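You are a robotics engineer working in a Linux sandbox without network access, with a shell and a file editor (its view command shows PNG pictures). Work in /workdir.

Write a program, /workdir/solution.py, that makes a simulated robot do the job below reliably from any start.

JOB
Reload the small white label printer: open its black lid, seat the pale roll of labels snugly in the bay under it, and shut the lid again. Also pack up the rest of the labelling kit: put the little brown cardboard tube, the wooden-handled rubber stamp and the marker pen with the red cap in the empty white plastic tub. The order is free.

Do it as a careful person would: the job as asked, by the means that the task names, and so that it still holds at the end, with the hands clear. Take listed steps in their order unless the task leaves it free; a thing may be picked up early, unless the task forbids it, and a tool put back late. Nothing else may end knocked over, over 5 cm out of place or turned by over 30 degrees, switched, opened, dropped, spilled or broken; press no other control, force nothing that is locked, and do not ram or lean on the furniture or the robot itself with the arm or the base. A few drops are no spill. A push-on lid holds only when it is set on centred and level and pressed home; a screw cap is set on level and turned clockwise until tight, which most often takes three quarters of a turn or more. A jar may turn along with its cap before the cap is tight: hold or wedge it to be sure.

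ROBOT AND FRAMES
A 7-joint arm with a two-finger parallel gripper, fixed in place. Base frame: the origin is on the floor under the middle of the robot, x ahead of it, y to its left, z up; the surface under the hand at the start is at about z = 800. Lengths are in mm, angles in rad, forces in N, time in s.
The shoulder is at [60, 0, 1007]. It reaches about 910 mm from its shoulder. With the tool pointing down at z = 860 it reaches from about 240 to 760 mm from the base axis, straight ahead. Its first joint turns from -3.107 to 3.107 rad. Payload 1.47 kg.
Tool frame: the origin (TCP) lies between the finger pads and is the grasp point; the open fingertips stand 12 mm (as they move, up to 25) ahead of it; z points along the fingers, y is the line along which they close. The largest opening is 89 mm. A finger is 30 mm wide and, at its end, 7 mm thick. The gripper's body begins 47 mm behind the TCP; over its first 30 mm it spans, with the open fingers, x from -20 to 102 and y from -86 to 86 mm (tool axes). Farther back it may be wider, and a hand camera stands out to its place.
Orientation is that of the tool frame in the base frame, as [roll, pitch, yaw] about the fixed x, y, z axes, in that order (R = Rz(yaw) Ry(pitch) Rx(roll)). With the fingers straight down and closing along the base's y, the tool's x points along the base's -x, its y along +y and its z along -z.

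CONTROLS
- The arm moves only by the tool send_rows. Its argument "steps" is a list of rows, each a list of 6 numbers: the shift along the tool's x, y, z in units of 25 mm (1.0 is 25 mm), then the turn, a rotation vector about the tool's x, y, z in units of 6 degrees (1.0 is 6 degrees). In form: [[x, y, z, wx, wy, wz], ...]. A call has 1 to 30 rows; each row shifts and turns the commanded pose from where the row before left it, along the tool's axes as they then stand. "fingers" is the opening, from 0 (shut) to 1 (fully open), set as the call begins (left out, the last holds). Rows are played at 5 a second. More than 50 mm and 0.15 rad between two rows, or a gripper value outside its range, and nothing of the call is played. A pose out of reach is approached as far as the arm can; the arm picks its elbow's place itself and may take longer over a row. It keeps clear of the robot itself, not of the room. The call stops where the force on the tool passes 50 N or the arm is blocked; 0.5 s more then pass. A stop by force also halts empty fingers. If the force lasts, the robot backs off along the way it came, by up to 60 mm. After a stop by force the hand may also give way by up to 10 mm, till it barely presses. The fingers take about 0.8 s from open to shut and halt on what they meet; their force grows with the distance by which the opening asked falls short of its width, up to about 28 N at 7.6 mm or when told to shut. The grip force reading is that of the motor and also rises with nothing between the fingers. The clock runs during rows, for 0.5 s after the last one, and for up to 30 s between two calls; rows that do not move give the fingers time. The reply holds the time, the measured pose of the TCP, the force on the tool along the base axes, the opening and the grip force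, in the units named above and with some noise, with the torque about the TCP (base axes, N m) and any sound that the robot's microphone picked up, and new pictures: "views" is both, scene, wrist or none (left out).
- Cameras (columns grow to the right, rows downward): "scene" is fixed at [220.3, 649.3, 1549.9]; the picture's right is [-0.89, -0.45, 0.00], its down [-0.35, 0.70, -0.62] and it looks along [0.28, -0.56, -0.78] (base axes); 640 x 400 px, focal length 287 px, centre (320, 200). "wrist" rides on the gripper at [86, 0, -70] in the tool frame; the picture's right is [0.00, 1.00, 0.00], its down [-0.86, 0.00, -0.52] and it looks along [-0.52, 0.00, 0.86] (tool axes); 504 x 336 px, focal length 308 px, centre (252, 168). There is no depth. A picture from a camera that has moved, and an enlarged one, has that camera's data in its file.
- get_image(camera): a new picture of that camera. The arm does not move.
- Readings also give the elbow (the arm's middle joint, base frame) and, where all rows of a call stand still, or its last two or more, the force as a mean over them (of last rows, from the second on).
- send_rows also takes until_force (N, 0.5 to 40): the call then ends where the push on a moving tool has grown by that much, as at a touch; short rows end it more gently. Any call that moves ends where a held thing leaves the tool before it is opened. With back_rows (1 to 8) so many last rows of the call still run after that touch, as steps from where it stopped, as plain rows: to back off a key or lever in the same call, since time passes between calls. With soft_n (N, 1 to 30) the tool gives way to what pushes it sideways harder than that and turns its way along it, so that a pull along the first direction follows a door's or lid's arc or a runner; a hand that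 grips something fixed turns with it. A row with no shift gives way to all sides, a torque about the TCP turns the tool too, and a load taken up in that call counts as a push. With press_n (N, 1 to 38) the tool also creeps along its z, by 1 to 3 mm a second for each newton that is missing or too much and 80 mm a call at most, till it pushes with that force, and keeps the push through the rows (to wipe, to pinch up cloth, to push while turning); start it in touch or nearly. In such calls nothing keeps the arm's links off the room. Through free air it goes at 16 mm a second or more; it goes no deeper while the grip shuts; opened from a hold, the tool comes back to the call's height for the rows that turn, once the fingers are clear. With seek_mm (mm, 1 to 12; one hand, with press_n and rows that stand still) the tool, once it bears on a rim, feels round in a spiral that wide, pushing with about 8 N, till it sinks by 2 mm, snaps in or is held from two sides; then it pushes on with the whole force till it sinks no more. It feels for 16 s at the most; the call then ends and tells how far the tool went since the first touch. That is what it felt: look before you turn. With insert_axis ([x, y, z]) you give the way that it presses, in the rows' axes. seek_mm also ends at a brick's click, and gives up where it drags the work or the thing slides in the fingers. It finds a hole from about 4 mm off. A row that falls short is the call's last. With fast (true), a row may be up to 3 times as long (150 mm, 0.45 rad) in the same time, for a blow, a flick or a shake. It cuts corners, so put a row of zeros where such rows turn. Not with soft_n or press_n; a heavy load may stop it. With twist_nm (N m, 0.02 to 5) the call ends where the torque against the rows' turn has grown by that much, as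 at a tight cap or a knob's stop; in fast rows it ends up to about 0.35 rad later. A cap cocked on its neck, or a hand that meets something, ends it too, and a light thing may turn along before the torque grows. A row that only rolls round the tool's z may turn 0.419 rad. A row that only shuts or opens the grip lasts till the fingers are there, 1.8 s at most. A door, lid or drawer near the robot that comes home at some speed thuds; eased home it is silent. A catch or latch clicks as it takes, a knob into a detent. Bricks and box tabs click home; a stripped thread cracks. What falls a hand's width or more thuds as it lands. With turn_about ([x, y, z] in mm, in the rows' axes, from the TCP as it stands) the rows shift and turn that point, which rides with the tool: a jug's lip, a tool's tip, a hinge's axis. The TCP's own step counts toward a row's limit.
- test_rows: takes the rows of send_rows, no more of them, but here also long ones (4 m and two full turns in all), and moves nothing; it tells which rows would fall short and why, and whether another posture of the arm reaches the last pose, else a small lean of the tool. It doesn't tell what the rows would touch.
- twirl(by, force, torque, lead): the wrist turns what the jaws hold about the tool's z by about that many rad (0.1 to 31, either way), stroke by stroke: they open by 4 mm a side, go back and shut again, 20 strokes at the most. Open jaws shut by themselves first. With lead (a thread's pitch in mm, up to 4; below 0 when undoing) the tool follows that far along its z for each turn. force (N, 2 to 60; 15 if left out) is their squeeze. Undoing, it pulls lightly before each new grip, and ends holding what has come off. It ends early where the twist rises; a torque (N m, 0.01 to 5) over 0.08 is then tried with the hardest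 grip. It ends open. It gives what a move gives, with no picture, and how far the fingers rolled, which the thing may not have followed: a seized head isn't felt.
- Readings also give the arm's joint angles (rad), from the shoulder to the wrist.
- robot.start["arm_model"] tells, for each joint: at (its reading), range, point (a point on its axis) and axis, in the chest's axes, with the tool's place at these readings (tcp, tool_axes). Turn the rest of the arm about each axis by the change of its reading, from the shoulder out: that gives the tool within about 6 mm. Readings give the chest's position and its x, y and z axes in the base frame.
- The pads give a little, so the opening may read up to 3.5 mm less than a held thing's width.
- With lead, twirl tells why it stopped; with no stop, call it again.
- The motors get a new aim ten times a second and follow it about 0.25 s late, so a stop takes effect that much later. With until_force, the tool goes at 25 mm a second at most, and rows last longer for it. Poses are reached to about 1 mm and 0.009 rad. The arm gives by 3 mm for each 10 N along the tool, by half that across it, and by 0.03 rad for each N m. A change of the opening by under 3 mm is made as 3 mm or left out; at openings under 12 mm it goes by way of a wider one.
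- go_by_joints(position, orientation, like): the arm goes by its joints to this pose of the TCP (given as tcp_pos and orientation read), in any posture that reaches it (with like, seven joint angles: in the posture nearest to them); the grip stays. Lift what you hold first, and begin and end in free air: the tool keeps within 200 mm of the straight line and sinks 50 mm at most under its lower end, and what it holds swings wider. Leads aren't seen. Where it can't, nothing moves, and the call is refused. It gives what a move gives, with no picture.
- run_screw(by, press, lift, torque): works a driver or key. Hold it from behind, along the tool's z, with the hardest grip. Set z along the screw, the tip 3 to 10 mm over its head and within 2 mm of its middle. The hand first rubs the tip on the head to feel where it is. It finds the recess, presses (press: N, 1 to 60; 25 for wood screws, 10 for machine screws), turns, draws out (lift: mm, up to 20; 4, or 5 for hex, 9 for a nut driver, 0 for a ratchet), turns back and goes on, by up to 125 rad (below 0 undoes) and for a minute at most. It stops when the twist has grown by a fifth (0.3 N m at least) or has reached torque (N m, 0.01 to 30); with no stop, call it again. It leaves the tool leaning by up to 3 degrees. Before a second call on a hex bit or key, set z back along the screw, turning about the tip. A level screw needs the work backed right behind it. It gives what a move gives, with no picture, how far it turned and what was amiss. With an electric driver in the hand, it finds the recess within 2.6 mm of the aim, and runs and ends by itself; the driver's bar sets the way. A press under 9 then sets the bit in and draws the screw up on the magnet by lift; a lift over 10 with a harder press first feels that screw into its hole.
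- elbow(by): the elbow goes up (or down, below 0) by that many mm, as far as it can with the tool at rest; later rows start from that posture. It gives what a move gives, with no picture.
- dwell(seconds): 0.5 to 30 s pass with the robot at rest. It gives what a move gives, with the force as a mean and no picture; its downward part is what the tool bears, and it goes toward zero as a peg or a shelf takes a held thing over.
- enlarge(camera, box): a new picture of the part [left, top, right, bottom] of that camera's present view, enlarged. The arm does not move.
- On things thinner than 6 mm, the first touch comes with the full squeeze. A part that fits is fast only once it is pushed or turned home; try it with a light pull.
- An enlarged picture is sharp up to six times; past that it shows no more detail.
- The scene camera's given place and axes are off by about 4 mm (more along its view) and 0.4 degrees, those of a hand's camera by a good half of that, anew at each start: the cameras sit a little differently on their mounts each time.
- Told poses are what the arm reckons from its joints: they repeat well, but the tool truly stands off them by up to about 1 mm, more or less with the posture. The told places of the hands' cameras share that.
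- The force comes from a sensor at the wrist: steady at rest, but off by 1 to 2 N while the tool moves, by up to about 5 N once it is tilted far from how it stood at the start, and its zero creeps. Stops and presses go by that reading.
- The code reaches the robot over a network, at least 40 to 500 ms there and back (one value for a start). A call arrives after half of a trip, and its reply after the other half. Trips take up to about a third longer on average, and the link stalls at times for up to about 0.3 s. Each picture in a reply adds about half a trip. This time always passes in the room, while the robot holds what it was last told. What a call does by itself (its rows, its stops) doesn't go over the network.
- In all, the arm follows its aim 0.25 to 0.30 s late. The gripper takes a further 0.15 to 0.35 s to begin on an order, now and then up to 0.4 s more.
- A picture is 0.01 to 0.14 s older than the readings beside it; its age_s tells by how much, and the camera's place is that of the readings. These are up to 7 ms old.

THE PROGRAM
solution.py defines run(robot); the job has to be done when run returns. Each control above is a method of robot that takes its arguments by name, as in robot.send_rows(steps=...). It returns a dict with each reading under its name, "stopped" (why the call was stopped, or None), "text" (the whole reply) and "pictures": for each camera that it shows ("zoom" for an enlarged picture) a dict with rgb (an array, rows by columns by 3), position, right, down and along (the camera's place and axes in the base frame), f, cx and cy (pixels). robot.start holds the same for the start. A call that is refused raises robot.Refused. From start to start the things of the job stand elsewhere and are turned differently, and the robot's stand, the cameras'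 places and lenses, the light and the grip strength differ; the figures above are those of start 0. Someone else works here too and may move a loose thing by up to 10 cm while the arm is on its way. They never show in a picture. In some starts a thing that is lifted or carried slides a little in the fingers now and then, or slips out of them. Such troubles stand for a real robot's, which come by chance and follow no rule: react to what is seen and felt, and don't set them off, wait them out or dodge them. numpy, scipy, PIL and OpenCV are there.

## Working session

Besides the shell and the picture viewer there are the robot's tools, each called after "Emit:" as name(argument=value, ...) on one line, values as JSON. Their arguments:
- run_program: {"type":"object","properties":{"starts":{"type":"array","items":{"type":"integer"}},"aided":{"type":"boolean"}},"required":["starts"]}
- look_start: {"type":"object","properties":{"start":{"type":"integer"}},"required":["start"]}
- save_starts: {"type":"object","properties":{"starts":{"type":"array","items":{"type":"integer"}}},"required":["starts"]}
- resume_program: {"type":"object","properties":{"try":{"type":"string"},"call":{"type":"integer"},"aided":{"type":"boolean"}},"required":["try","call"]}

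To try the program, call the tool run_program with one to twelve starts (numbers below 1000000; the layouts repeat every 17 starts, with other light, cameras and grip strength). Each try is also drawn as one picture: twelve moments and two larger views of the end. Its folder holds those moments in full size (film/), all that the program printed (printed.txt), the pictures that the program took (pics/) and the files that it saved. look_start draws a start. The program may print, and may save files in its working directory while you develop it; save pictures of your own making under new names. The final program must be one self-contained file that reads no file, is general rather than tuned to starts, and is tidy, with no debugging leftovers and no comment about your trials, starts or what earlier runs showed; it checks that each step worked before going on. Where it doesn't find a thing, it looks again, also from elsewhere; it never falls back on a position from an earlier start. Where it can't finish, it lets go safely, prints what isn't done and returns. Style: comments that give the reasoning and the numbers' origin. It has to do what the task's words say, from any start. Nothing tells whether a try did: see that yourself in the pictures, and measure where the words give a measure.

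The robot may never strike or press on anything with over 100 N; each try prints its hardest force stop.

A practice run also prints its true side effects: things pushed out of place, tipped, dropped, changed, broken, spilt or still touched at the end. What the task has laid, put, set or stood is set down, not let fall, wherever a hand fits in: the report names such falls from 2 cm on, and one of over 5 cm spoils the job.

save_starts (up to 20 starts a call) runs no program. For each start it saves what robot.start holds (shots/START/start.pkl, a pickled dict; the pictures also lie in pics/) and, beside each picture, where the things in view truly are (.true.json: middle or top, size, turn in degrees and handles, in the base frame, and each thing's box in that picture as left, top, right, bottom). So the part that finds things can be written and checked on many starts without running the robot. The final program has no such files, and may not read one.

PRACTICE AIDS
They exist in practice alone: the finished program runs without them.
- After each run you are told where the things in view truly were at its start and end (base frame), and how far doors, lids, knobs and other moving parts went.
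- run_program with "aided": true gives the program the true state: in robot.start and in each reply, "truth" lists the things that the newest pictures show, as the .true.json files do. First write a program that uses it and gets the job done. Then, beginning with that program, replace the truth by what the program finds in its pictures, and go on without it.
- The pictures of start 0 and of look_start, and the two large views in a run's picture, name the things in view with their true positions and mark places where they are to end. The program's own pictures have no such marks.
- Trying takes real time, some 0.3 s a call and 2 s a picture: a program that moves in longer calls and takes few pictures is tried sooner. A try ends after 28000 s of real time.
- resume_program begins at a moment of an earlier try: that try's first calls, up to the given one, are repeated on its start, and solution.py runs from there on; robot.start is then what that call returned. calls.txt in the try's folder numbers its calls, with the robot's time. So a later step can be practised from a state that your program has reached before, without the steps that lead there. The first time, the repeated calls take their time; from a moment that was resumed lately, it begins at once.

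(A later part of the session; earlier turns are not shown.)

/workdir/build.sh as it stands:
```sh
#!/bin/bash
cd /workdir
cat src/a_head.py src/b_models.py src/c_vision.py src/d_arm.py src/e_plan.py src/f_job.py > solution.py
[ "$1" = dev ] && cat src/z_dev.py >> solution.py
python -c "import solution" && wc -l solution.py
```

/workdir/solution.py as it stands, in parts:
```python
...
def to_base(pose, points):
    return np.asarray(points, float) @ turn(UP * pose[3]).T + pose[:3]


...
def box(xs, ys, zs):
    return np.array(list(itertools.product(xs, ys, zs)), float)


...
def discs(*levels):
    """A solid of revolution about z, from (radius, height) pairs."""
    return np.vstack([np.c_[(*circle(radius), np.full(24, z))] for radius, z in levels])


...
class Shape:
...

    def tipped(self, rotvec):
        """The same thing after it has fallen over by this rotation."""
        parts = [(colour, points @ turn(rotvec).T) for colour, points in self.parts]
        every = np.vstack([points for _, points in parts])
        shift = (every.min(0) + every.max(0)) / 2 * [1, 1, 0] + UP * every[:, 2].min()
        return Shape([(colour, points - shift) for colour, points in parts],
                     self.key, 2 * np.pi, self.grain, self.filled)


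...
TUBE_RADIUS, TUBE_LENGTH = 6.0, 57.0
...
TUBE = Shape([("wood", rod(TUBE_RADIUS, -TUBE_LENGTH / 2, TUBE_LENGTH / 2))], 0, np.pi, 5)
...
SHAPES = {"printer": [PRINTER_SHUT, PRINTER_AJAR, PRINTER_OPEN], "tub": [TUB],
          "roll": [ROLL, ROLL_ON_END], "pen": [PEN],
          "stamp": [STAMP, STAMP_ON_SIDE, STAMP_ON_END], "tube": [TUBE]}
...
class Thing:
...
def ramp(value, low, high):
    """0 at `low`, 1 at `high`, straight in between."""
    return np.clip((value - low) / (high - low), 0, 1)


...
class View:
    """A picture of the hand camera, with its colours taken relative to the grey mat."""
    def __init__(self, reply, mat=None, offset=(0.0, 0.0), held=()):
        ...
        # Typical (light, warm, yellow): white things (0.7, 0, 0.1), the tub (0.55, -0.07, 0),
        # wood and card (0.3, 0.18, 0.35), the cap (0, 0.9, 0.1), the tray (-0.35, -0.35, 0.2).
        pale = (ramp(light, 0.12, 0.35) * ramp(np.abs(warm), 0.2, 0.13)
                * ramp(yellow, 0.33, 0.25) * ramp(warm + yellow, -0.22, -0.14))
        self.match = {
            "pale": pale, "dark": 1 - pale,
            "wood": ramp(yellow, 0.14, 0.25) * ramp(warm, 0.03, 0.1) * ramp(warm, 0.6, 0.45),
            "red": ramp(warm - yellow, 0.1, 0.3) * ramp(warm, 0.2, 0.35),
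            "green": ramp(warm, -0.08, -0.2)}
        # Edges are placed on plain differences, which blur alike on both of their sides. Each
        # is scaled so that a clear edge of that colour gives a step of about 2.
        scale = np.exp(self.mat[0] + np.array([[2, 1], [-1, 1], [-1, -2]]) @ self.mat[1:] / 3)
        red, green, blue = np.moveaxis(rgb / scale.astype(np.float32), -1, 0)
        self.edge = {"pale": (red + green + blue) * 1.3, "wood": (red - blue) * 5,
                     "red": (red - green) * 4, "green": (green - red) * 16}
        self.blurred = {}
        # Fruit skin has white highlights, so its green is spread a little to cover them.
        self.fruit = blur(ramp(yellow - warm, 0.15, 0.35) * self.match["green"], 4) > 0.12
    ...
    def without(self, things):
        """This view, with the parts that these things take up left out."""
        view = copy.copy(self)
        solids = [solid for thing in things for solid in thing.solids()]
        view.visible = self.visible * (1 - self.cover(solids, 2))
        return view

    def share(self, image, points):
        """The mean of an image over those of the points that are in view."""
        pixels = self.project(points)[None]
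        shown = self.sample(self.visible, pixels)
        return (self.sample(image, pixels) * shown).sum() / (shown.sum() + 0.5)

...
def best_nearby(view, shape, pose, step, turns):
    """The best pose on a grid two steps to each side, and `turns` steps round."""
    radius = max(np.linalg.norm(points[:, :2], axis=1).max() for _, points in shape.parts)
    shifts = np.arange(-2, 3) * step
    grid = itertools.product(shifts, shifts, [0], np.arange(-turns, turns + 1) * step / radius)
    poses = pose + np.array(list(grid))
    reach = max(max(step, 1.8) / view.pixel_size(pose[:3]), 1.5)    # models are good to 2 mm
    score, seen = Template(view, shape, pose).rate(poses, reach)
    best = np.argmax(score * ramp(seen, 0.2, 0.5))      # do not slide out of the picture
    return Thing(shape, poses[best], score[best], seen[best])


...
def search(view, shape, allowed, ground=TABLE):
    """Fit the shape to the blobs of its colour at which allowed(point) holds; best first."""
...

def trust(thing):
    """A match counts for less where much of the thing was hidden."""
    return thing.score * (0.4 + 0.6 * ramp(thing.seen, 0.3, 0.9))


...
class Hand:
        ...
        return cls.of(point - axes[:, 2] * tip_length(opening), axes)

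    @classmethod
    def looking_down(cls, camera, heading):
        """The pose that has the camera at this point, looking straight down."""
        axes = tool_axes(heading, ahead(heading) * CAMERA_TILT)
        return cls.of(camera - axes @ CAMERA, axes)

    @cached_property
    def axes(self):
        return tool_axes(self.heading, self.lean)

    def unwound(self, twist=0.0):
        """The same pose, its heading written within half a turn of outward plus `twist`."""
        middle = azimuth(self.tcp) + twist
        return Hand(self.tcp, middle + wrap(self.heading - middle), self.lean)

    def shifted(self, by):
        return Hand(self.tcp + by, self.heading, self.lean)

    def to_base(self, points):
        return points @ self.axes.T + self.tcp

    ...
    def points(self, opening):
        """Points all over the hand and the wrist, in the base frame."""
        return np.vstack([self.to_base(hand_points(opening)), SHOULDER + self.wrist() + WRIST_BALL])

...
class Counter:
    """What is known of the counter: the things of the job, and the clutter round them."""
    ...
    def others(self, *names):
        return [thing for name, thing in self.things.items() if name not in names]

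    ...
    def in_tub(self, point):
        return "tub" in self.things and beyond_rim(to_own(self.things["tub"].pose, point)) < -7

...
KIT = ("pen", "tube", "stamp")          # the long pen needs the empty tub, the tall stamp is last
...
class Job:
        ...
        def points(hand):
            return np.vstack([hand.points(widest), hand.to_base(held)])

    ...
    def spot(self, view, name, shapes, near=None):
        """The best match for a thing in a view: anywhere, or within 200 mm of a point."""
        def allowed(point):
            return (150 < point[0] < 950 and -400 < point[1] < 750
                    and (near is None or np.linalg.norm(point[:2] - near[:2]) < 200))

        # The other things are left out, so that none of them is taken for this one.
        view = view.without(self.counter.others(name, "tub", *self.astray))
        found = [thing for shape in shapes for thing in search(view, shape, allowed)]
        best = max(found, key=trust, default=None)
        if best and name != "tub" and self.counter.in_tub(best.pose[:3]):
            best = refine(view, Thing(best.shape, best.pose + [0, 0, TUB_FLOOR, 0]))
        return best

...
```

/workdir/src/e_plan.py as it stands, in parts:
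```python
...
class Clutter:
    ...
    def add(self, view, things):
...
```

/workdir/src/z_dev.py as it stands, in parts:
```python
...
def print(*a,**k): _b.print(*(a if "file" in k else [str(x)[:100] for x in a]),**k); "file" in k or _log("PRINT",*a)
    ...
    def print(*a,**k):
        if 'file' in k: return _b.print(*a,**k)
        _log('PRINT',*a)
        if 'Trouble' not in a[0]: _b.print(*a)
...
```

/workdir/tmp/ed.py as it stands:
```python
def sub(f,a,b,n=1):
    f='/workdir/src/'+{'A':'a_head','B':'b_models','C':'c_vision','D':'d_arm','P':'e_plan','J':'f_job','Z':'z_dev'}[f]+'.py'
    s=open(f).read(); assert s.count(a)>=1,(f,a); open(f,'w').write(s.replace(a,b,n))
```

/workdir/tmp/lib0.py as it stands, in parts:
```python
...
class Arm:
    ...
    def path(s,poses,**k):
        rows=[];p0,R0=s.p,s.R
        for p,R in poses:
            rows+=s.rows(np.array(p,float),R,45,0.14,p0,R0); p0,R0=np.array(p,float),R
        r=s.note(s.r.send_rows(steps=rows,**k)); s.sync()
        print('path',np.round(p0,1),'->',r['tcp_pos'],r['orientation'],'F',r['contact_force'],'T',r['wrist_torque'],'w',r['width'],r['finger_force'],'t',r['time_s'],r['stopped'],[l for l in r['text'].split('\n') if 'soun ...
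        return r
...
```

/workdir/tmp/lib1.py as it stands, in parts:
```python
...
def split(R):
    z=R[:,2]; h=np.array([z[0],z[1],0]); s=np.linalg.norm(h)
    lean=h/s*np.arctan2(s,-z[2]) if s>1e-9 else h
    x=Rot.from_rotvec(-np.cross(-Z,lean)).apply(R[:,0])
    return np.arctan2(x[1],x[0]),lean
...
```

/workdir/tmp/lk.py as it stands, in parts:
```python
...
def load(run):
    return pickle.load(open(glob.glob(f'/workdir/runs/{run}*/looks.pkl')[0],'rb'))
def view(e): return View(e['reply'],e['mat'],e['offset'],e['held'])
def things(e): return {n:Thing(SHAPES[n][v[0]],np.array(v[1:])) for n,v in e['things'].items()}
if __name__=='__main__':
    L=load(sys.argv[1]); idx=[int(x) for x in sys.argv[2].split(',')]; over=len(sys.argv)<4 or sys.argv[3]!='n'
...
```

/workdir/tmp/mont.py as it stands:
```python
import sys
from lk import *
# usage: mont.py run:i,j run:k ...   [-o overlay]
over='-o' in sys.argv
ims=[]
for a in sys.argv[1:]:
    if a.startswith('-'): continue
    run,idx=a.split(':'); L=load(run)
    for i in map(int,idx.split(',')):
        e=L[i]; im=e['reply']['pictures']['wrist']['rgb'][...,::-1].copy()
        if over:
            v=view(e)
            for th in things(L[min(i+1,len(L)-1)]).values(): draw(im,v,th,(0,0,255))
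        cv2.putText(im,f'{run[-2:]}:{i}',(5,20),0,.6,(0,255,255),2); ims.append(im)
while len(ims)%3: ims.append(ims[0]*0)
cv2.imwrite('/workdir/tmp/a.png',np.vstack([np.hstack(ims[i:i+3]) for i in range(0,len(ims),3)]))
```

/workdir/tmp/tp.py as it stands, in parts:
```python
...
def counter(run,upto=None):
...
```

Emit:
run_program(starts=[8,9,10,11,12,13,14,15,16], aided=true)

```text
start 8: the program ran to its end; ended at 841 s after 355 calls; force stops 1, the hardest at 51 N; side effects: none; picture: runs/036_start8/film.png
truly, at the start (base frame, mm): label roll lid middle [448.0, 102.0, 876.0], turned to -0.0 degrees (shut 0.0, open 105.0); label roll middle [392.0, 434.0, 824.0], turned -85.0 degrees; spent roll core middle [458.0, 182.0, 806.0], turned 16.0 degrees; empty white tub middle [635.0, 128.0, 830.0], turned -105.0 degrees; rubber stamp middle [280.0, 195.0, 839.0], turned -104.0 degrees; marker pen middle [413.0, 364.0, 809.0], turned 171.0 degrees; label printer middle [399.0, 97.0, 836.0], turned -84.0 degrees; dark cucumber middle [522.0, 81.0, 816.0], turned -60.0 degrees; lime middle [658.0, 296.0, 829.0], turned 179.0 degrees; lime middle [640.0, 353.0, 828.0], turned -136.0 degrees; lime middle [685.0, 329.0, 856.0], turned -163.0 degrees; lime middle [674.0, 377.0, 853.0], turned -44.0 degrees; lime middle [639.0, 406.0, 831.0], turned 107.0 degrees
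truly, at the end (base frame, mm): label roll lid middle [448.0, 100.0, 876.0], turned to -0.0 degrees (shut 0.0, open 105.0); spent roll core middle [692.0, 192.0, 810.0], turned 158.0 degrees; empty white tub middle [674.0, 125.0, 830.0], turned -114.0 degrees; rubber stamp middle [672.0, 141.0, 833.0], turned -27.0 degrees; marker pen middle [658.0, 119.0, 813.0], turned -85.0 degrees; label printer middle [399.0, 96.0, 836.0], turned -85.0 degrees; dark cucumber middle [522.0, 81.0, 816.0], turned -60.0 degrees; avocado middle [610.0, -113.0, 942.0], turned -132.0 degrees; avocado middle [651.0, -109.0, 977.0], turned 86.0 degrees; avocado middle [659.0, -87.0, 921.0], turned 118.0 degrees; avocado middle [693.0, -65.0, 955.0], turned 97.0 degrees; avocado middle [583.0, -165.0, 953.0], turned 128.0 degrees; lime middle [658.0, 296.0, 829.0], turned 179.0 degrees; avocado middle [690.0, -116.0, 958.0], turned 87.0 degrees; avocado middle [612.0, -167.0, 905.0], turned -72.0 degrees; avocado middle [644.0, -173.0, 955.0], turned 107.0 degrees
truly, parts that move: label roll lid turns from 0 (shut) to 105 (open) degrees: -0 at the start, -0 to 101.2 on the way, -0 at the end
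Not done: the tube is not in the tub

start 9: the program ran to its end; ended at 409 s after 193 calls; force stops 0; side effects: none; picture: runs/036_start9/film.png
truly, at the start (base frame, mm): label roll lid middle [484.0, 56.0, 876.0], turned to -0.0 degrees (shut 0.0, open 105.0); label roll middle [362.0, 240.0, 824.0], turned -88.0 degrees; label roll bay top [487.0, 56.0, 814.0], turned -90.0 degrees; spent roll core middle [505.0, -44.0, 806.0], turned -98.0 degrees; empty white tub middle [638.0, 25.0, 830.0], turned 6.0 degrees; rubber stamp middle [472.0, 447.0, 839.0], turned 72.0 degrees; marker pen middle [504.0, 194.0, 809.0], turned 85.0 degrees; water mister middle [423.0, 726.0, 912.0], turned 90.0 degrees
truly, at the end (base frame, mm): label roll lid middle [484.0, 55.0, 876.0], turned to -0.0 degrees (shut 0.0, open 105.0); spent roll core middle [618.0, 9.0, 810.0], turned 38.0 degrees; empty white tub middle [636.0, 28.0, 830.0], turned 7.0 degrees; rubber stamp middle [695.0, 14.0, 843.0], turned -72.0 degrees; marker pen middle [620.0, 72.0, 814.0], turned 6.0 degrees; label printer middle [435.0, 55.0, 836.0], turned -90.0 degrees; avocado middle [625.0, -174.0, 942.0], turned -137.0 degrees; avocado middle [666.0, -173.0, 977.0], turned 81.0 degrees; avocado middle [676.0, -152.0, 921.0], turned 113.0 degrees; avocado middle [712.0, -133.0, 955.0], turned 91.0 degrees; avocado middle [593.0, -222.0, 953.0], turned 122.0 degrees; lime middle [711.0, 230.0, 829.0], turned 173.0 degrees; avocado middle [704.0, -183.0, 958.0], turned 82.0 degrees; avocado middle [622.0, -227.0, 905.0], turned -78.0 degrees; avocado middle [654.0, -236.0, 955.0], turned 102.0 degrees; lime middle [699.0, 288.0, 828.0], turned -141.0 degrees
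truly, parts that move: label roll lid turns from 0 (shut) to 105 (open) degrees: -0 at the start, -0 to 101 on the way, -0 at the end; water mister trigger turns from 0 (shut) to 20 (open) degrees: -0 at the start, -0 to -0 on the way, -0 at the end
Done.

start 10: the program ran to its end; ended at 514 s after 222 calls; force stops 0; side effects: none; picture: runs/036_start10/film.png
truly, at the start (base frame, mm): label roll lid middle [501.0, 76.0, 876.0], turned to -0.0 degrees (shut 0.0, open 105.0); label roll middle [359.0, 310.0, 824.0], turned 25.0 degrees; spent roll core middle [522.0, -10.0, 806.0], turned -18.0 degrees; empty white tub middle [762.0, -2.0, 830.0], turned 90.0 degrees; rubber stamp middle [541.0, 244.0, 839.0], turned -137.0 degrees; marker pen middle [499.0, 413.0, 809.0], turned 55.0 degrees; water mister trigger middle [445.0, 715.0, 980.0], turned to -0.0 degrees (shut 0.0, open 20.0)
truly, at the end (base frame, mm): label roll lid middle [501.0, 75.0, 876.0], turned to -0.0 degrees (shut 0.0, open 105.0); empty white tub middle [758.0, 4.0, 830.0], turned 90.0 degrees; rubber stamp middle [769.0, 46.0, 830.0], turned -76.0 degrees; marker pen middle [782.0, 16.0, 813.0], turned 110.0 degrees; label printer middle [452.0, 75.0, 836.0], turned -90.0 degrees; avocado middle [641.0, -155.0, 942.0], turned -138.0 degrees; avocado middle [682.0, -155.0, 977.0], turned 80.0 degrees; avocado middle [692.0, -134.0, 921.0], turned 112.0 degrees; avocado middle [729.0, -115.0, 955.0], turned 91.0 degrees; avocado middle [609.0, -204.0, 953.0], turned 122.0 degrees; lime middle [730.0, 248.0, 829.0], turned 173.0 degrees; avocado middle [721.0, -165.0, 958.0], turned 81.0 degrees; avocado middle [638.0, -209.0, 905.0], turned -78.0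 degrees; avocado middle [669.0, -218.0, 955.0], turned 101.0 degrees; lime middle [718.0, 306.0, 828.0], turned -142.0 degrees; lime middle [761.0, 277.0, 856.0], turned -169.0 degrees
truly, parts that move: label roll lid turns from 0 (shut) to 105 (open) degrees: -0 at the start, -0 to 101.6 on the way, -0 at the end; water mister trigger turns from 0 (shut) to 20 (open) degrees: -0 at the start, -0 to -0 on the way, -0 at the end
Done.

start 11: the program ran to its end; ended at 543 s after 300 calls; force stops 0; side effects: none; picture: runs/036_start11/film.png
truly, at the start (base frame, mm): label roll lid middle [506.0, 82.0, 876.0], turned to -0.0 degrees (shut 0.0, open 105.0); label roll middle [497.0, 173.0, 824.0], turned -14.0 degrees; spent roll core middle [527.0, 285.0, 806.0], turned 102.0 degrees; empty white tub middle [673.0, 63.0, 830.0], turned -117.0 degrees; rubber stamp middle [367.0, 479.0, 839.0], turned 120.0 degrees; marker pen middle [496.0, 546.0, 809.0], turned 89.0 degrees
truly, at the end (base frame, mm): label roll lid middle [506.0, 80.0, 876.0], turned to -0.0 degrees (shut 0.0, open 105.0); spent roll core middle [690.0, 116.0, 810.0], turned -158.0 degrees; empty white tub middle [688.0, 55.0, 830.0], turned -125.0 degrees; rubber stamp middle [683.0, 36.0, 826.0], turned 41.0 degrees; marker pen middle [671.0, 70.0, 812.0], turned 42.0 degrees; label printer middle [457.0, 80.0, 836.0], turned -89.0 degrees; dark cucumber middle [575.0, 70.0, 818.0], turned -107.0 degrees; avocado middle [651.0, -145.0, 942.0], turned -136.0 degrees; avocado middle [701.0, -123.0, 921.0], turned 114.0 degrees; avocado middle [620.0, -195.0, 953.0], turned 123.0 degrees; lime middle [731.0, 259.0, 829.0], turned 174.0 degrees; avocado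 middle [648.0, -199.0, 905.0], turned -77.0 degrees; avocado middle [680.0, -208.0, 955.0], turned 103.0 degrees; lime middle [718.0, 317.0, 828.0], turned -140.0 degrees; lime middle [761.0, 289.0, 856.0], turned -168.0 degrees; deep enamel bowl middle [705.0, -190.0, 898.0], turned 91.0 degrees
truly, parts that move: label roll lid turns from 0 (shut) to 105 (open) degrees: -0 at the start, -0 to 102 on the way, -0 at the end
Done.

start 12: the program ran to its end; ended at 667 s after 301 calls; force stops 0; side effects: none; picture: runs/036_start12/film.png
truly, at the start (base frame, mm): label roll lid middle [495.0, 3.0, 876.0], turned to -0.0 degrees (shut 0.0, open 105.0); label roll middle [441.0, 108.0, 824.0], turned 132.0 degrees; spent roll core middle [625.0, 322.0, 806.0], turned 100.0 degrees; empty white tub middle [652.0, -10.0, 830.0], turned 116.0 degrees; rubber stamp middle [347.0, 248.0, 839.0], turned 69.0 degrees; marker pen middle [560.0, 425.0, 809.0], turned 64.0 degrees; label printer middle [446.0, 7.0, 836.0], turned -94.0 degrees
truly, at the end (base frame, mm): label roll lid middle [495.0, 7.0, 876.0], turned to -0.0 degrees (shut 0.0, open 105.0); spent roll core middle [653.0, 47.0, 810.0], turned -121.0 degrees; empty white tub middle [656.0, -9.0, 830.0], turned 117.0 degrees; rubber stamp middle [673.0, -30.0, 829.0], turned -54.0 degrees; marker pen middle [667.0, -19.0, 813.0], turned -41.0 degrees; label printer middle [446.0, 9.0, 836.0], turned -93.0 degrees; avocado middle [617.0, -237.0, 942.0], turned -142.0 degrees; avocado middle [658.0, -240.0, 977.0], turned 76.0 degrees; dark cucumber middle [714.0, 110.0, 817.0], turned 178.0 degrees; avocado middle [669.0, -220.0, 921.0], turned 108.0 degrees; avocado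 middle [707.0, -204.0, 955.0], turned 87.0 degrees; avocado middle [582.0, -283.0, 953.0], turned 118.0 degrees; lime middle [736.0, 158.0, 829.0], turned 168.0 degrees; avocado middle [695.0, -253.0, 958.0], turned 77.0 degrees; lime middle [717.0, 222.0, 828.0], turned -147.0 degrees; lime middle [769.0, 185.0, 856.0], turned -173.0 degrees
truly, parts that move: label roll lid turns from 0 (shut) to 105 (open) degrees: -0 at the start, -0 to 103.6 on the way, -0 at the end; water mister trigger turns from 0 (shut) to 20 (open) degrees: -0 at the start, -0 to -0 on the way, -0 at the end
Done.

start 13: the program ran to its end; ended at 481 s after 247 calls; force stops 0; side effects: none; picture: runs/036_start13/film.png
truly, at the start (base frame, mm): label roll lid middle [499.0, 7.0, 876.0], turned to -0.0 degrees (shut 0.0, open 105.0); label roll middle [493.0, 248.0, 824.0], turned 97.0 degrees; spent roll core middle [663.0, 75.0, 806.0], turned -57.0 degrees; empty white tub middle [762.0, -63.0, 830.0], turned 92.0 degrees; rubber stamp middle [451.0, 319.0, 839.0], turned 165.0 degrees; marker pen middle [401.0, 152.0, 809.0], turned -5.0 degrees; lettuce middle [469.0, -368.0, 920.0], turned 92.0 degrees; avocado middle [615.0, -269.0, 953.0], turned 124.0 degrees; label printer middle [449.0, 6.0, 836.0], turned -88.0 degrees; avocado middle [645.0, -219.0, 942.0], turned -136.0 degrees; avocado middle [686.0, -218.0, 977.0], turned 82.0 degrees; avocado middle [675.0, -281.0, 955.0], turned 103.0 degrees; avocado middle [643.0, -273.0, 905.0], turned -76.0 degrees
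truly, at the end (base frame, mm): label roll lid middle [499.0, 6.0, 876.0], turned to 0.0 degrees (shut 0.0, open 105.0); empty white tub middle [763.0, -63.0, 830.0], turned 92.0 degrees; rubber stamp middle [774.0, -32.0, 825.0], turned 86.0 degrees; marker pen middle [775.0, -61.0, 814.0], turned -61.0 degrees; label printer middle [449.0, 5.0, 836.0], turned -89.0 degrees; lime middle [722.0, 186.0, 829.0], turned 175.0 degrees; lime middle [708.0, 244.0, 828.0], turned -140.0 degrees; lime middle [751.0, 216.0, 856.0], turned -167.0 degrees; lime middle [743.0, 265.0, 853.0], turned -48.0 degrees; lime tub middle [741.0, 245.0, 835.0], turned 95.0 degrees; dark cucumber middle [852.0, -12.0, 885.0], turned 152.0 degrees; lime middle [711.0, 296.0, 831.0], turned 103.0 degrees; lettuce middle [469.0, -368.0, 920.0], turned 92.0 degrees; dark cucumber middle [863.0, -63.0, 897.0], turned -176.0 degrees; dark cucumber middle [873.0, 1.0, 856.0], turned 72.0 degrees
truly, parts that move: label roll lid turns from 0 (shut) to 105 (open) degrees: -0 at the start, -0 to 102.5 on the way, 0 at the end; water mister trigger turns from 0 (shut) to 20 (open) degrees: -0 at the start, -0 to -0 on the way, -0 at the end
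Done.

start 14: the program ran to its end; ended at 978 s after 492 calls; force stops 1, the hardest at 50 N; side effects: none; picture: runs/036_start14/film.png
truly, at the start (base frame, mm): label roll lid middle [467.0, 63.0, 876.0], turned to -0.0 degrees (shut 0.0, open 105.0); label roll middle [461.0, 190.0, 824.0], turned -27.0 degrees; spent roll core middle [362.0, 339.0, 806.0], turned 17.0 degrees; empty white tub middle [645.0, -22.0, 830.0], turned 177.0 degrees; rubber stamp middle [381.0, 435.0, 839.0], turned -37.0 degrees; marker pen middle [334.0, 257.0, 809.0], turned -137.0 degrees
truly, at the end (base frame, mm): label roll lid middle [465.0, 59.0, 876.0], turned to -0.0 degrees (shut 0.0, open 105.0); spent roll core middle [546.0, 138.0, 806.0], turned 50.0 degrees; empty white tub middle [671.0, -29.0, 830.0], turned 178.0 degrees; rubber stamp middle [617.0, -24.0, 820.0], turned -20.0 degrees; marker pen middle [560.0, 52.0, 810.0], turned -121.0 degrees; label printer middle [416.0, 63.0, 836.0], turned -95.0 degrees; dark cucumber middle [551.0, 106.0, 817.0], turned -130.0 degrees; avocado middle [594.0, -175.0, 942.0], turned -141.0 degrees; avocado middle [635.0, -177.0, 977.0], turned 77.0 degrees; avocado middle [646.0, -156.0, 921.0], turned 109.0 degrees; avocado middle [559.0, -222.0, 953.0], turned 119.0 degrees; avocado middle [683.0, -140.0, 955.0], turned 88.0 degrees; avocado middle [673.0, -189.0, 958.0], turned 78.0 degrees; lime middle [704.0, 223.0, 829.0], turned 170.0 degrees; avocado middle [619.0, -239.0, 955.0], turned 98.0 degrees; lime middle [737.0, 250.0, 856.0], turned -172.0 degrees
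truly, parts that move: label roll lid turns from 0 (shut) to 105 (open) degrees: -0 at the start, -0 to 102.6 on the way, -0 at the end; water mister trigger turns from 0 (shut) to 20 (open) degrees: -0 at the start, -0 to -0 on the way, -0 at the end
Not done: the pen is not in the tub; the tube is not in the tub

start 15: the program ran to its end; ended at 499 s after 235 calls; force stops 0; side effects: none; picture: runs/036_start15/film.png
truly, at the start (base frame, mm): label roll lid middle [465.0, 46.0, 876.0], turned to -0.0 degrees (shut 0.0, open 105.0); label roll middle [396.0, 248.0, 824.0], turned 175.0 degrees; spent roll core middle [489.0, 126.0, 806.0], turned -17.0 degrees; empty white tub middle [659.0, 29.0, 830.0], turned 115.0 degrees; rubber stamp middle [334.0, 454.0, 839.0], turned 69.0 degrees; marker pen middle [487.0, 434.0, 809.0], turned 167.0 degrees; water mister middle [374.0, 712.0, 912.0], turned 93.0 degrees; label printer middle [416.0, 44.0, 836.0], turned -87.0 degrees
truly, at the end (base frame, mm): label roll lid middle [465.0, 45.0, 876.0], turned to -0.0 degrees (shut 0.0, open 105.0); spent roll core middle [642.0, 75.0, 810.0], turned 125.0 degrees; empty white tub middle [659.0, 29.0, 830.0], turned 115.0 degrees; rubber stamp middle [681.0, 58.0, 823.0], turned 46.0 degrees; marker pen middle [659.0, 27.0, 813.0], turned 147.0 degrees; label printer middle [416.0, 43.0, 836.0], turned -87.0 degrees; avocado middle [617.0, -177.0, 942.0], turned -135.0 degrees; avocado middle [666.0, -153.0, 921.0], turned 115.0 degrees; avocado middle [702.0, -132.0, 955.0], turned 94.0 degrees; avocado middle [588.0, -227.0, 953.0], turned 125.0 degrees; lime middle [684.0, 230.0, 829.0], turned 176.0 degrees; dark cucumber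 middle [725.0, 164.0, 816.0], turned 169.0 degrees; avocado middle [616.0, -230.0, 905.0], turned -75.0 degrees; lime middle [669.0, 288.0, 828.0], turned -139.0 degrees; lime middle [713.0, 261.0, 856.0], turned -166.0 degrees; deep enamel bowl middle [673.0, -220.0, 898.0], turned 93.0 degrees
truly, parts that move: label roll lid turns from 0 (shut) to 105 (open) degrees: -0 at the start, -0 to 100.4 on the way, -0 at the end; water mister trigger turns from 0 (shut) to 20 (open) degrees: -0 at the start, -0 to -0 on the way, -0 at the end
Done.

start 16: the program ran to its end; ended at 1338 s after 628 calls; force stops 3, the hardest at 82 N; side effects: none; picture: runs/036_start16/film.png
truly, at the start (base frame, mm): label roll lid middle [535.0, -8.0, 876.0], turned to -0.0 degrees (shut 0.0, open 105.0); label roll middle [487.0, 215.0, 824.0], turned 101.0 degrees; spent roll core middle [588.0, 248.0, 806.0], turned 81.0 degrees; empty white tub middle [710.0, -57.0, 830.0], turned -70.0 degrees; rubber stamp middle [451.0, 87.0, 839.0], turned 140.0 degrees; marker pen middle [466.0, 417.0, 809.0], turned -33.0 degrees; label printer middle [486.0, -3.0, 836.0], turned -96.0 degrees; avocado middle [649.0, -253.0, 942.0], turned -144.0 degrees; avocado middle [690.0, -257.0, 977.0], turned 74.0 degrees; dark cucumber middle [633.0, -186.0, 816.0], turned -13.0 degrees; avocado middle [702.0, -237.0, 921.0], turned 106.0 degrees; avocado middle [741.0, -222.0, 955.0], turned 85.0 degrees
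truly, at the end (base frame, mm): label roll lid middle [535.0, -9.0, 876.0], turned to -0.0 degrees (shut 0.0, open 105.0); spent roll core middle [656.0, 36.0, 806.0], turned 31.0 degrees; empty white tub middle [707.0, -58.0, 830.0], turned -71.0 degrees; rubber stamp middle [674.0, -28.0, 843.0], turned -55.0 degrees; marker pen middle [716.0, -50.0, 814.0], turned 78.0 degrees; label printer middle [486.0, -3.0, 836.0], turned -96.0 degrees; avocado middle [649.0, -253.0, 942.0], turned -144.0 degrees; avocado middle [690.0, -257.0, 977.0], turned 74.0 degrees; dark cucumber middle [633.0, -186.0, 816.0], turned -13.0 degrees; avocado middle [702.0, -237.0, 921.0], turned 106.0 degrees; avocado middle [741.0, -222.0, 955.0], turned 85.0 degrees; avocado middle [727.0, -271.0, 958.0], turned 75.0 degrees; avocado middle [670.0, -318.0, 955.0], turned 95.0 degrees; deep enamel bowl middle [698.0, -304.0, 898.0], turned 84.0 degrees; lettuce middle [455.0, -376.0, 920.0], turned 84.0 degrees; avocado middle [737.0, -325.0, 946.0], turned 68.0 degrees
truly, parts that move: label roll lid turns from 0 (shut) to 105 (open) degrees: -0 at the start, -0 to 100.9 on the way, -0 at the end; water mister trigger turns from 0 (shut) to 20 (open) degrees: -0 at the start, -0 to -0 on the way, -0 at the end
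Not done: the tube is not in the tub
```

```bash
cd /workdir && cat > tmp/sum.sh <<'E'
#!/bin/bash
# one line of events per dev run: sum.sh 036_start8 ...
cd /workdir; for p in "$@"; do for d in runs/$p; do echo "== ${d#runs/}: $(grep -h '^DROP\|^PRINT\|^SETDOWN' $d/log.txt | grep -v 'Trouble: drop' | sed 's/PRINT Trouble: //; s/a move ended early: stopped in row [0-9]*: the force on the tool ch.*/touch/; s/a move ended early: stopped in row [0-9]*: the force.*/FORCE/; s/a move ended.*held thing.*/SLIP/; s/\[.*//; s/DROP /D:/; s/SETDOWN /S:/; s/the //g' | cut -c1-30 | uniq -c | sed 's/^ *1 //; s/^ *//' | tr '\n' '|')"; done; done
E
chmod +x tmp/sum.sh; tmp/sum.sh '036_*'; for s in 8 14 16; do grep -n "^LOOK\|^t" runs/036_start$s/log.txt | awk '/LOOK/{l=$2} /passed its/{print "'$s' look "l": "substr(p,1,75); print "   -> "substr($0,1,95)} !/LOOK/{p=$0}'; done
```

```text
== 036_start10: 2 D:pen |D:tube |2 D:stamp |2 D:roll |S:roll |PRINT Done.|
== 036_start11: 2 D:pen |S:pen |2 D:tube |2 D:stamp |touch|S:stamp |2 D:roll |S:roll |PRINT Done.|
== 036_start12: 2 D:pen |SLIP|S:pen |2 D:tube |2 touch|S:tube |D:stamp |2 D:roll |S:roll |PRINT Done.|
== 036_start13: 2 D:pen |S:pen |2 D:tube |D:stamp |2 D:roll |S:roll |PRINT Done.|
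== 036_start14: D:pen |7 touch|D:tube |FORCE|a move ended early: arm fell s|5 touch|D:stamp |2 D:roll |S:roll |16 touch|PRINT Not done: pen is not in |
== 036_start15: D:pen |D:tube |2 D:stamp |S:stamp |2 D:roll |S:roll |PRINT Done.|
== 036_start16: pen has been moved|2 D:pen |S:pen |D:tube |3 a move ended early: arm fell s|2 FORCE|2 a move ended early: arm fell s|2 D:stamp |2 D:roll |S:roll |7 a move ended early: arm fell s|FORCE|PRINT Not done: tube is not in|
== 036_start8: D:pen |D:tube |FORCE|2 touch|D:tube |2 D:stamp |tub is not where it was|S:stamp |stamp is not where it was|S:stamp |2 D:roll |S:roll |8 a move ended early: arm fell s|PRINT Not done: tube is not in|
== 036_start9: D:pen |D:tube |D:stamp |2 D:roll |S:roll |PRINT Done.|
8 look 32: 146:t174.9 tcp[549.7 157.  939.2] h65 l[ 5. 11.] F[-0.1, -0.6, 0.8] w34.0 g
   -> 150:t176.7 tcp[554.1 157.9 875.8] h66 l[ 5. 11.] F[-0.4, -0.4, 1.2] w34.0 g0.1 q[-0.2  0.2  0.5
14 look 59: 293:t287.2 tcp[538.1 145.6 932.7] h-40 l[-0. -0.] F[-0.7, -1.1, -0.9] w78.9
   -> 298:t288.6 tcp[537.9 145.9 885.1] h-41 l[-1. -0.] F[-0.3, -0.6, 0.3] w78.9 g0.3 q[ 0.2  0.2  0.
16 look 99: 459:t524.8 tcp[ 613.3  413.3 1155.6] h45 l[22. 22.] F[-0.4, -0.2, -0.5] w88
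   -> 461:t528.0 tcp[ 435.3  671.9 1048.6] h44 l[23. 22.] F[-1.5, -4.4, -0.1] w88.8 g0.1 q[ 1.   0.7 
16 look 104: 478:t546.8 tcp[ 613.3  412.4 1154.8] h45 l[22. 22.] F[-0.1, -0.1, -0.6] w88
   -> 480:t550.0 tcp[ 434.9  671.6 1048.7] h45 l[22. 22.] F[-0.6, -3.5, -0.1] w88.8 g0.0 q[ 1.   0.7 
16 look 236: 1117:t1328.6 tcp[ 614.6  414.2 1155. ] h45 l[22. 22.] F[0.6, -0.2, -0.7] w8
   -> 1119:t1331.8 tcp[ 433.5  671.8 1049.2] h45 l[22. 22.] F[0.5, -2.9, 0.2] w88.8 g0.1 q[ 1.2  0.7 
```

```bash
cd /workdir && ./build.sh >/dev/null; grep -n "^LOOK\|FIT tube\|^PRINT\|^DROP" runs/036_start16/log.txt | sed 's/ mat.*//' | cut -d: -f2- | awk '/^LOOK/{l=$2;next} (l>=43 && l<=56)||l==99{print l": "$0}' | cut -c1-80; grep -B3 -m1 "fell short" runs/036_start16/log.txt | cut -c1-125; echo; grep -n "^LOOK\|FIT tube\|ASTRAY tube\|^PRINT\|^DROP" runs/036_start8/log.txt | sed 's/ mat.*//' | cut -d: -f2- | awk '/^LOOK/{l=$2;next} (l>=45 && l<=100){print l": "$0}' | cut -c1-80 | grep -v ": drop" | head -16; cd tmp; python mont.py 036_start8:31,32,100 036_start14:28,58,59 036_start16:45,46,99 && python -c "
import cv2
cv2.imwrite('a.png',cv2.resize(cv2.imread('a.png'),None,fx=.85,fy=.85,interpolation=cv2.INTER_AREA))"
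```

```text
44:    FIT tube [0] 0.63 seen 1.00 [662.8  25.3 800.    0.6] err -0.2 1.3 -0.3
45:    FIT tube [0] 0.11 seen 0.41 [ 375.1 -281.   800.     0. ] err -287.9 -305
47:    FIT tube [0] 0.61 seen 1.00 [663.4  25.8 800.    0.6] err 0.4 1.8 -0.8
49:    FIT tube [0] 0.60 seen 1.00 [936.  183.9 800.    1.5] err 273.0 159.9 50.
51:    FIT tube [0] 0.63 seen 1.00 [663.6  25.8 800.    0.6] err 0.6 1.8 -1.0
53:    FIT tube [0] 0.62 seen 1.00 [663.2  25.5 800.    0.6] err 0.2 1.5 -0.8
55:    FIT tube [0] 0.17 seen 1.00 [ 583.6 -332.7  800.     1.5] err -79.4 -356.
99: PRINT Trouble: a move ended early: stopped in row 10: the force on the tool 
t401.6 tcp[400.6 532.6 989.6] h85 l[ -1. -12.] F[-0.1, 0.1, -0.3] w34.0 g0.0 q[ 1.   1.   0.4  0.4 -0.4  1.9 -0.4]  out of re
t403.2 tcp[400.7 532.6 989.5] h84 l[ -1. -12.] F[-0.3, -0.2, -0.4] w34.0 g0.1 q[ 1.   1.   0.4  0.4 -0.4  1.9 -0.4]  out of r
t404.5 tcp[401.2 531.5 989. ] h84 l[ -1. -12.] F[0.2, -0.2, -0.2] w34.0 g0.1 q[ 1.   1.1  0.3  0.3 -0.4  2.  -0.4]  out of re
PRINT Trouble: a move ended early: the arm fell short

45:    FIT tube [0] 0.79 seen 1.00 [674.3 193.7 804.   -0.3] err -0.7 -1.3 -0.5
48: DROP stamp [417. 173. 963.]
49:    FIT tube [0] 0.81 seen 1.00 [676.5 193.5 804.   -0.3] err 1.5 -1.5 -0.5
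52: DROP stamp [524. 175. 942.]
53:    FIT tube [0] 0.86 seen 0.99 [688.4 192.3 804.   -0.4] err 1.4 -1.7 -0.7
54:    FIT tube [0] 0.86 seen 1.00 [687.6 192.8 804.   -0.4] err 0.6 -1.2 -0.5
58: PRINT Trouble: the tub is not where it was
59:    FIT tube [0] 0.87 seen 1.00 [692.1 191.2 804.   -0.4] err 0.1 -0.8 -0.3
60:    FIT tube [0] 0.83 seen 1.00 [694.1 190.  804.   -0.4] err 2.1 -2.0 -0.8
63: PRINT Trouble: the stamp is not where it was
64:    FIT tube [0] 0.80 seen 1.00 [693.9 189.7 804.   -0.4] err 1.9 -2.3 -1.0
65:    FIT tube [0] 0.77 seen 1.00 [695.5 188.7 804.   -0.4] err 3.5 -3.3 -0.6
70:    FIT tube [0] 0.54 seen 1.00 [693.1 192.4 804.   -0.4] err 1.1 0.4 -2.8
79: DROP roll [422. 277. 934.]
84: DROP roll [433. 226. 923.]
86:    ASTRAY tube
```

View /workdir/tmp/a.png

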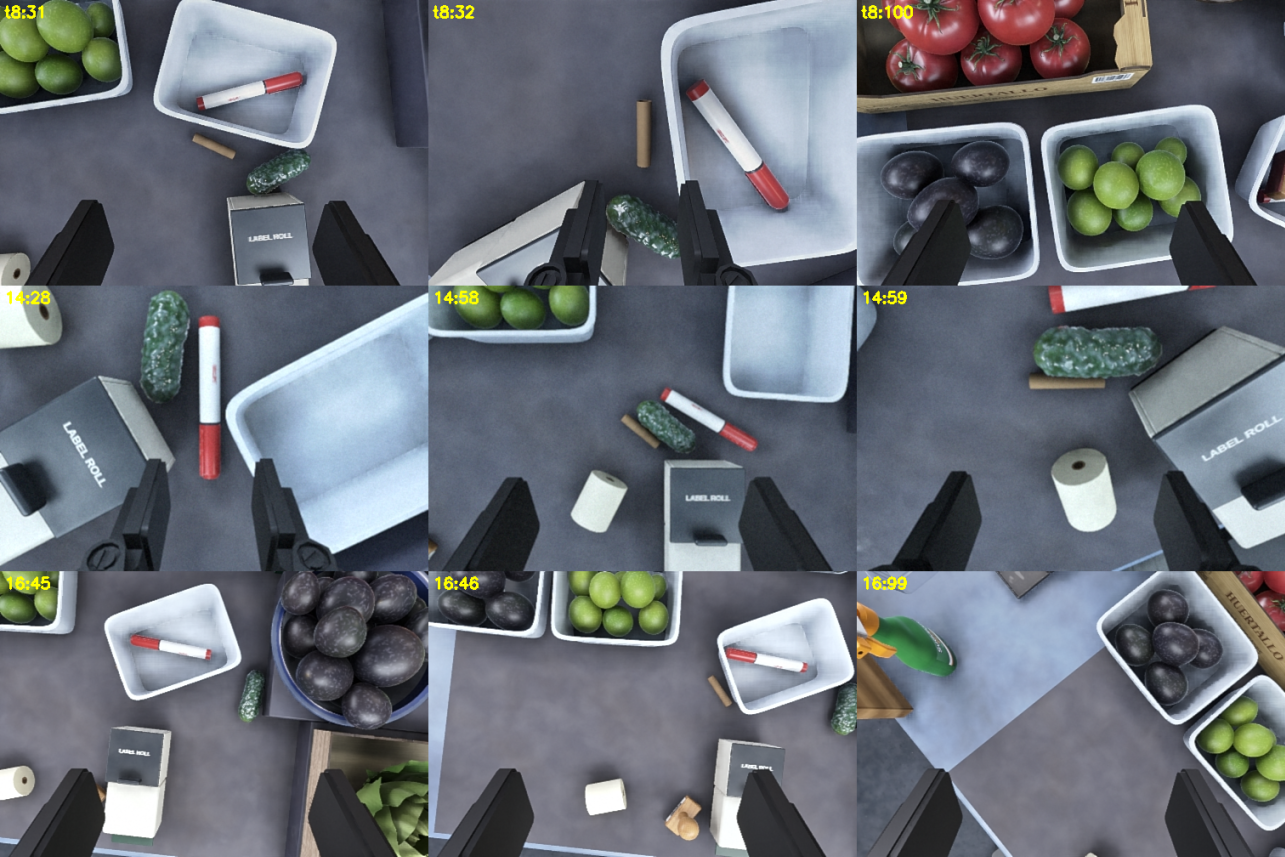

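```bash
cd /workdir && for s in 16 8; do grep "^LOOK\|FIT tube" runs/036_start$s/log.txt | awk '/^LOOK/{l=$2;next}{print l": "$0}' | awk '$5>0.55 && ($(NF-2)>30||$(NF-2)<-30||$(NF-1)>30)' | cut -c1-72 | head -7; done; cd tmp; python - <<'E'
import pickle,glob,re,numpy as np
# lowest scores of true matches and highest of false ones, outside the tub, over the stress runs
for n in ('tube','pen','stamp','roll'):
    F=[]
    for f in glob.glob('../runs/03[346]_*/log.txt'):
        for l in open(f):
            m=re.match(r'\s+FIT %s \[\d\] ([\d.]+) seen ([\d.]+) \[(.*?)\] err (\S+) (\S+)'%n,l)
            if m and np.hypot(float(m[4]),float(m[5]))>40:
                p=np.array(m[3].split(),float)
                if p[0]<720 and -150<p[1]<600: F.append((float(m[1]),float(m[2]),int(p[0]),int(p[1]),f[8:19]))
    print(n,sorted(F)[::-1][:5])
E
```

```text
49:    FIT tube [0] 0.60 seen 1.00 [936.  183.9 800.    1.5] err 273.0 1
66:    FIT tube [0] 0.89 seen 1.00 [556.6 764.2 800.    1.5] err -106.4 
67:    FIT tube [0] 0.83 seen 0.74 [633.4 656.1 800.    0.1] err -29.6 6
69:    FIT tube [0] 0.59 seen 1.00 [541.5 712.6 800.    1.6] err -121.5 
75:    FIT tube [0] 0.85 seen 1.00 [553.  764.6 800.    1.5] err -110.0 
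76:    FIT tube [0] 0.84 seen 0.69 [634.5 651.7 800.    0. ] err -28.5 6
78:    FIT tube [0] 0.62 seen 1.00 [415.3 655.6 800.    2.6] err -247.7 
99:    FIT tube [0] 0.83 seen 1.00 [786.1 475.4 800.    1.7] err 94.1 28
100:    FIT tube [0] 0.75 seen 1.00 [796.9 372.1 800.    1.7] err 104.9 
101:    FIT tube [0] 0.76 seen 1.00 [796.8 372.7 800.    1.7] err 104.8 
102:    FIT tube [0] 0.76 seen 1.00 [796.8 372.1 800.    1.7] err 104.8 
103:    FIT tube [0] 0.76 seen 1.00 [776.9 643.  800.    1.6] err 84.9 4
106:    FIT tube [0] 0.76 seen 1.00 [796.7 372.1 800.    1.7] err 104.7 
107:    FIT tube [0] 0.74 seen 1.00 [777.3 630.3 800.    1.6] err 85.3 4
tube [(0.84, 0.56, 678, 4, '033_start13'), (0.84, 0.56, 678, 4, '033_start13'), (0.6, 1.0, 662, 161, '036_start11'), (0.51, 1.0, 626, 591, '036_start16'), (0.42, 1.0, 424, 590, '036_start16')]
pen [(0.64, 0.41, 674, 81, '034_start7/'), (0.09, 0.3, 597, 175, '034_start5/')]
stamp []
roll []
```

```bash
cd /workdir/tmp && python - <<'E'
from ed import sub
sub('C','''            "green": ramp(warm, -0.08, -0.2)}
''','''            "green": ramp(warm, -0.08, -0.2),
            "mat": ramp(light, 0.3, 0.2) * ramp(np.hypot(warm, yellow), 0.15, 0.1)}
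''')
sub('B','''    def tipped(self, rotvec):''','''    @cached_property
    def radius(self):
        return max(np.linalg.norm(points[:, :2], axis=1).max() for _, points in self.parts)

    def tipped(self, rotvec):''')
sub('C','''    radius = max(np.linalg.norm(points[:, :2], axis=1).max() for _, points in shape.parts)
    shifts = np.arange(-2, 3) * step
    grid = itertools.product(shifts, shifts, [0], np.arange(-turns, turns + 1) * step / radius)
    poses = pose + np.array(list(grid))
''','''    shifts, spins = np.arange(-2, 3) * step, np.arange(-turns, turns + 1) * step / shape.radius
    poses = pose + np.array(list(itertools.product(shifts, shifts, [0], spins)))
''')
sub('C','''def trust(thing):''','''def alone_on_mat(view, thing):
    """Whether the mat shows round a match, which rules out look-alikes elsewhere in the shop."""
    if thing.shape is TUBE:             # a crate's slat matches too, but runs on past the ends
        for side in (1, -1):
            beyond = box(side * (TUBE_LENGTH / 2 + np.arange(6, 25, 2)), [0], [TUBE_RADIUS])
            if view.share(view.match["wood"], to_base(thing.pose, beyond)) > 0.4:
                return False
    ring = discs((thing.shape.radius + 35, 0))
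    return view.share(view.match["mat"] * view.bare, to_base(thing.pose, ring)) > 0.15


def trust(thing):''')
sub('J','''        found = [thing for shape in shapes for thing in search(view, shape, allowed)]
        best = max(found, key=trust, default=None)
''','''        found = [thing for shape in shapes for thing in search(view, shape, allowed)
                 if self.counter.in_tub(thing.pose[:3]) or alone_on_mat(view, thing)]
        best = max(found, key=trust, default=None)
''')
E
cd .. && ./build.sh && cd tmp && cat lk.py | head -20; cat > pl.py <<'E'
import sys,glob,pickle
sys.path.insert(0,'/workdir')
from solution import *
from multiprocessing import Pool
cv2.setNumThreads(1)
N={'printer':'label printer','tub':'empty white tub','roll':'label roll','pen':'marker pen','stamp':'rubber stamp','tube':'spent roll core'}
def job(f):
    L=pickle.load(open(f,'rb')); out=[]
    for i in list(range(0,20,2))+list(range(22,len(L),max(len(L)//14,1))):
        e=L[i]; v=View(e['reply'],e['mat'],e['offset'],e['held']); ref=L[max(i,21)]
        th={n:Thing(SHAPES[n][int(t[0])],np.array(t[1:])) for n,t in ref['things'].items()}
        tr={**L[23]['truth'],**ref['truth']}
        c=Counter(); c.things=th
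        for n,shapes in SHAPES.items():
            if N[n] not in tr: continue
            w=v.without(c.others(n,'tub'))
            for s in (shapes[:1] if n=='printer' else shapes):
                for t in search(w,s,lambda p:150<p[0]<950 and -400<p[1]<750):
                    if trust(t)<0.33: continue
                    err=np.hypot(*(t.pose[:2]-tr[N[n]]['centre'][:2]))
                    out.append((n,round(float(trust(t)),2),int(err),bool(alone_on_mat(w,t)),bool(c.in_tub(t.pose[:3])) and n!='tub',int(t.pose[0]),int(t.pose[1]),f.split('/')[-2][1:].replace('_start',':'),i))
    return out
if __name__=='__main__':
    R=sum(Pool().map(job,glob.glob('/workdir/runs/03[46]_*/looks.pkl')+glob.glob('/workdir/runs/02[234]_*/looks.pkl'),1),[])
    pickle.dump(R,open('pl.pkl','wb'))
    for n in N:
        T=[r for r in R if r[0]==n and r[2]<10 and r[1]>0.6 and not r[4]]
        F=sorted([r for r in R if r[0]==n and r[2]>50 and (r[3] and not r[4] or r[4] and n not in KIT)],key=lambda r:-r[1])
        print(n,'true',len(T),'rejected',sum(not r[3] for r in T),[r[7:] for r in T if not r[3]][:4]); print('   false',len(F),[(r[1],r[4],*r[5:]) for r in F[:4]])
E
OMP_NUM_THREADS=1 OPENBLAS_NUM_THREADS=1 timeout 570 python pl.py
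```

```text
1558 solution.py
import sys,pickle,glob
sys.path.insert(0,'/workdir/tmp')
from tv import *
def load(run):
    return pickle.load(open(glob.glob(f'/workdir/runs/{run}*/looks.pkl')[0],'rb'))
def view(e): return View(e['reply'],e['mat'],e['offset'],e['held'])
def things(e): return {n:Thing(SHAPES[n][v[0]],np.array(v[1:])) for n,v in e['things'].items()}
if __name__=='__main__':
    L=load(sys.argv[1]); idx=[int(x) for x in sys.argv[2].split(',')]; over=len(sys.argv)<4 or sys.argv[3]!='n'
    ims=[]
    for i in idx:
        e=L[i]; im=e['reply']['pictures']['wrist']['rgb'][...,::-1].copy(); v=view(e)
        if over:
            for th in things(L[min(i+1,len(L)-1)]).values(): draw(im,v,th,(0,0,255))
        cv2.putText(im,str(i),(5,20),0,.7,(0,255,255),2); ims.append(im)
    while len(ims)%3: ims.append(ims[0]*0)
    cv2.imwrite('/workdir/tmp/a.png',np.vstack([np.hstack(ims[i:i+3]) for i in range(0,len(ims),3)]))
printer true 195 rejected 0 []
   false 123 [(0.45, True, 704, 53, '36:10', 27), (0.45, True, 687, 196, '23:42', 6), (0.44, True, 817, -54, '36:10', 8), (0.44, False, 812, 261, '36:10', 16)]
tub true 342 rejected 3 [('36:13', 12), ('34:6', 10), ('24:47', 12)]
   false 79 [(0.43, False, 527, 617, '24:43', 2), (0.42, False, 617, 502, '34:2', 16), (0.42, False, 617, 503, '34:2', 16), (0.42, False, 614, 500, '22:36', 16)]
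roll true 378 rejected 0 []
   false 2137 [(0.67, True, 745, 61, '22:44', 18), (0.66, True, 729, -96, '22:34', 38), (0.65, True, 742, 0, '24:47', 18), (0.65, True, 744, -68, '22:44', 18)]
pen true 513 rejected 0 []
   false 3 [(0.34, False, 791, -72, '23:38', 26), (0.34, False, 791, -72, '23:38', 26), (0.34, False, 790, -71, '23:38', 26)]
stamp true 316 rejected 0 []
   false 677 [(0.78, False, 448, 669, '36:16', 2), (0.78, False, 449, 669, '36:16', 2), (0.76, False, 448, 667, '36:16', 2), (0.76, False, 450, 666, '36:16', 175)]
tube true 1249 rejected 2 [('36:10', 32), ('36:10', 32)]
   false 118 [(0.85, False, 563, 257, '36:8', 64), (0.85, False, 562, 257, '36:8', 64), (0.85, False, 563, 257, '36:8', 64), (0.74, False, 536, 151, '34:6', 46)]
```

```bash
cd /workdir/tmp && python - <<'E'
import pickle
R=pickle.load(open('pl.pkl','rb'))
for n in ('roll','stamp','tube'):
    F=sorted([r for r in R if r[0]==n and r[2]>50 and r[3] and not r[4]],key=lambda r:-r[1]); seen=set(); o=[]
    for r in F:
        k=(r[7],r[5]//60,r[6]//60)
        if k not in seen: seen.add(k); o.append((r[1],*r[5:]))
    print(n,o[:11])
E
python mont.py 036_start16:2 036_start8:64 036_start10:32 && python -c "
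import cv2
cv2.imwrite('a.png',cv2.resize(cv2.imread('a.png'),None,fx=.85,fy=.85,interpolation=cv2.INTER_AREA))"
```

```text
roll [(0.58, 736, -155, '36:13', 16), (0.58, 628, -42, '34:1', 6), (0.57, 750, -68, '23:38', 38), (0.56, 773, 338, '34:6', 0), (0.54, 616, -93, '36:14', 70), (0.54, 653, 270, '23:35', 30), (0.53, 830, 192, '24:47', 50), (0.52, 763, 310, '36:8', 0), (0.52, 677, 492, '34:3', 16), (0.52, 735, -149, '24:47', 16), (0.52, 674, 491, '23:37', 16)]
stamp [(0.78, 448, 669, '36:16', 2), (0.75, 954, 292, '36:15', 6), (0.75, 952, 289, '24:49', 6), (0.73, 382, 671, '36:12', 2), (0.73, 452, 663, '24:50', 2), (0.72, 390, 651, '34:2', 2), (0.72, 389, 649, '22:36', 2), (0.71, 384, 661, '23:37', 2), (0.69, 354, 748, '34:4', 2), (0.69, 381, 675, '24:46', 2), (0.68, 388, 663, '34:2', 2)]
tube [(0.85, 563, 257, '36:8', 64), (0.74, 536, 151, '34:6', 46), (0.66, 436, 700, '34:0', 2), (0.62, 506, -13, '34:6', 52), (0.6, 858, 273, '34:1', 4), (0.6, 850, 277, '23:35', 4), (0.58, 898, 353, '23:39', 4), (0.58, 824, 342, '23:42', 4), (0.57, 898, 351, '34:5', 4), (0.57, 950, 153, '36:16', 6), (0.57, 953, 150, '24:50', 6)]
```

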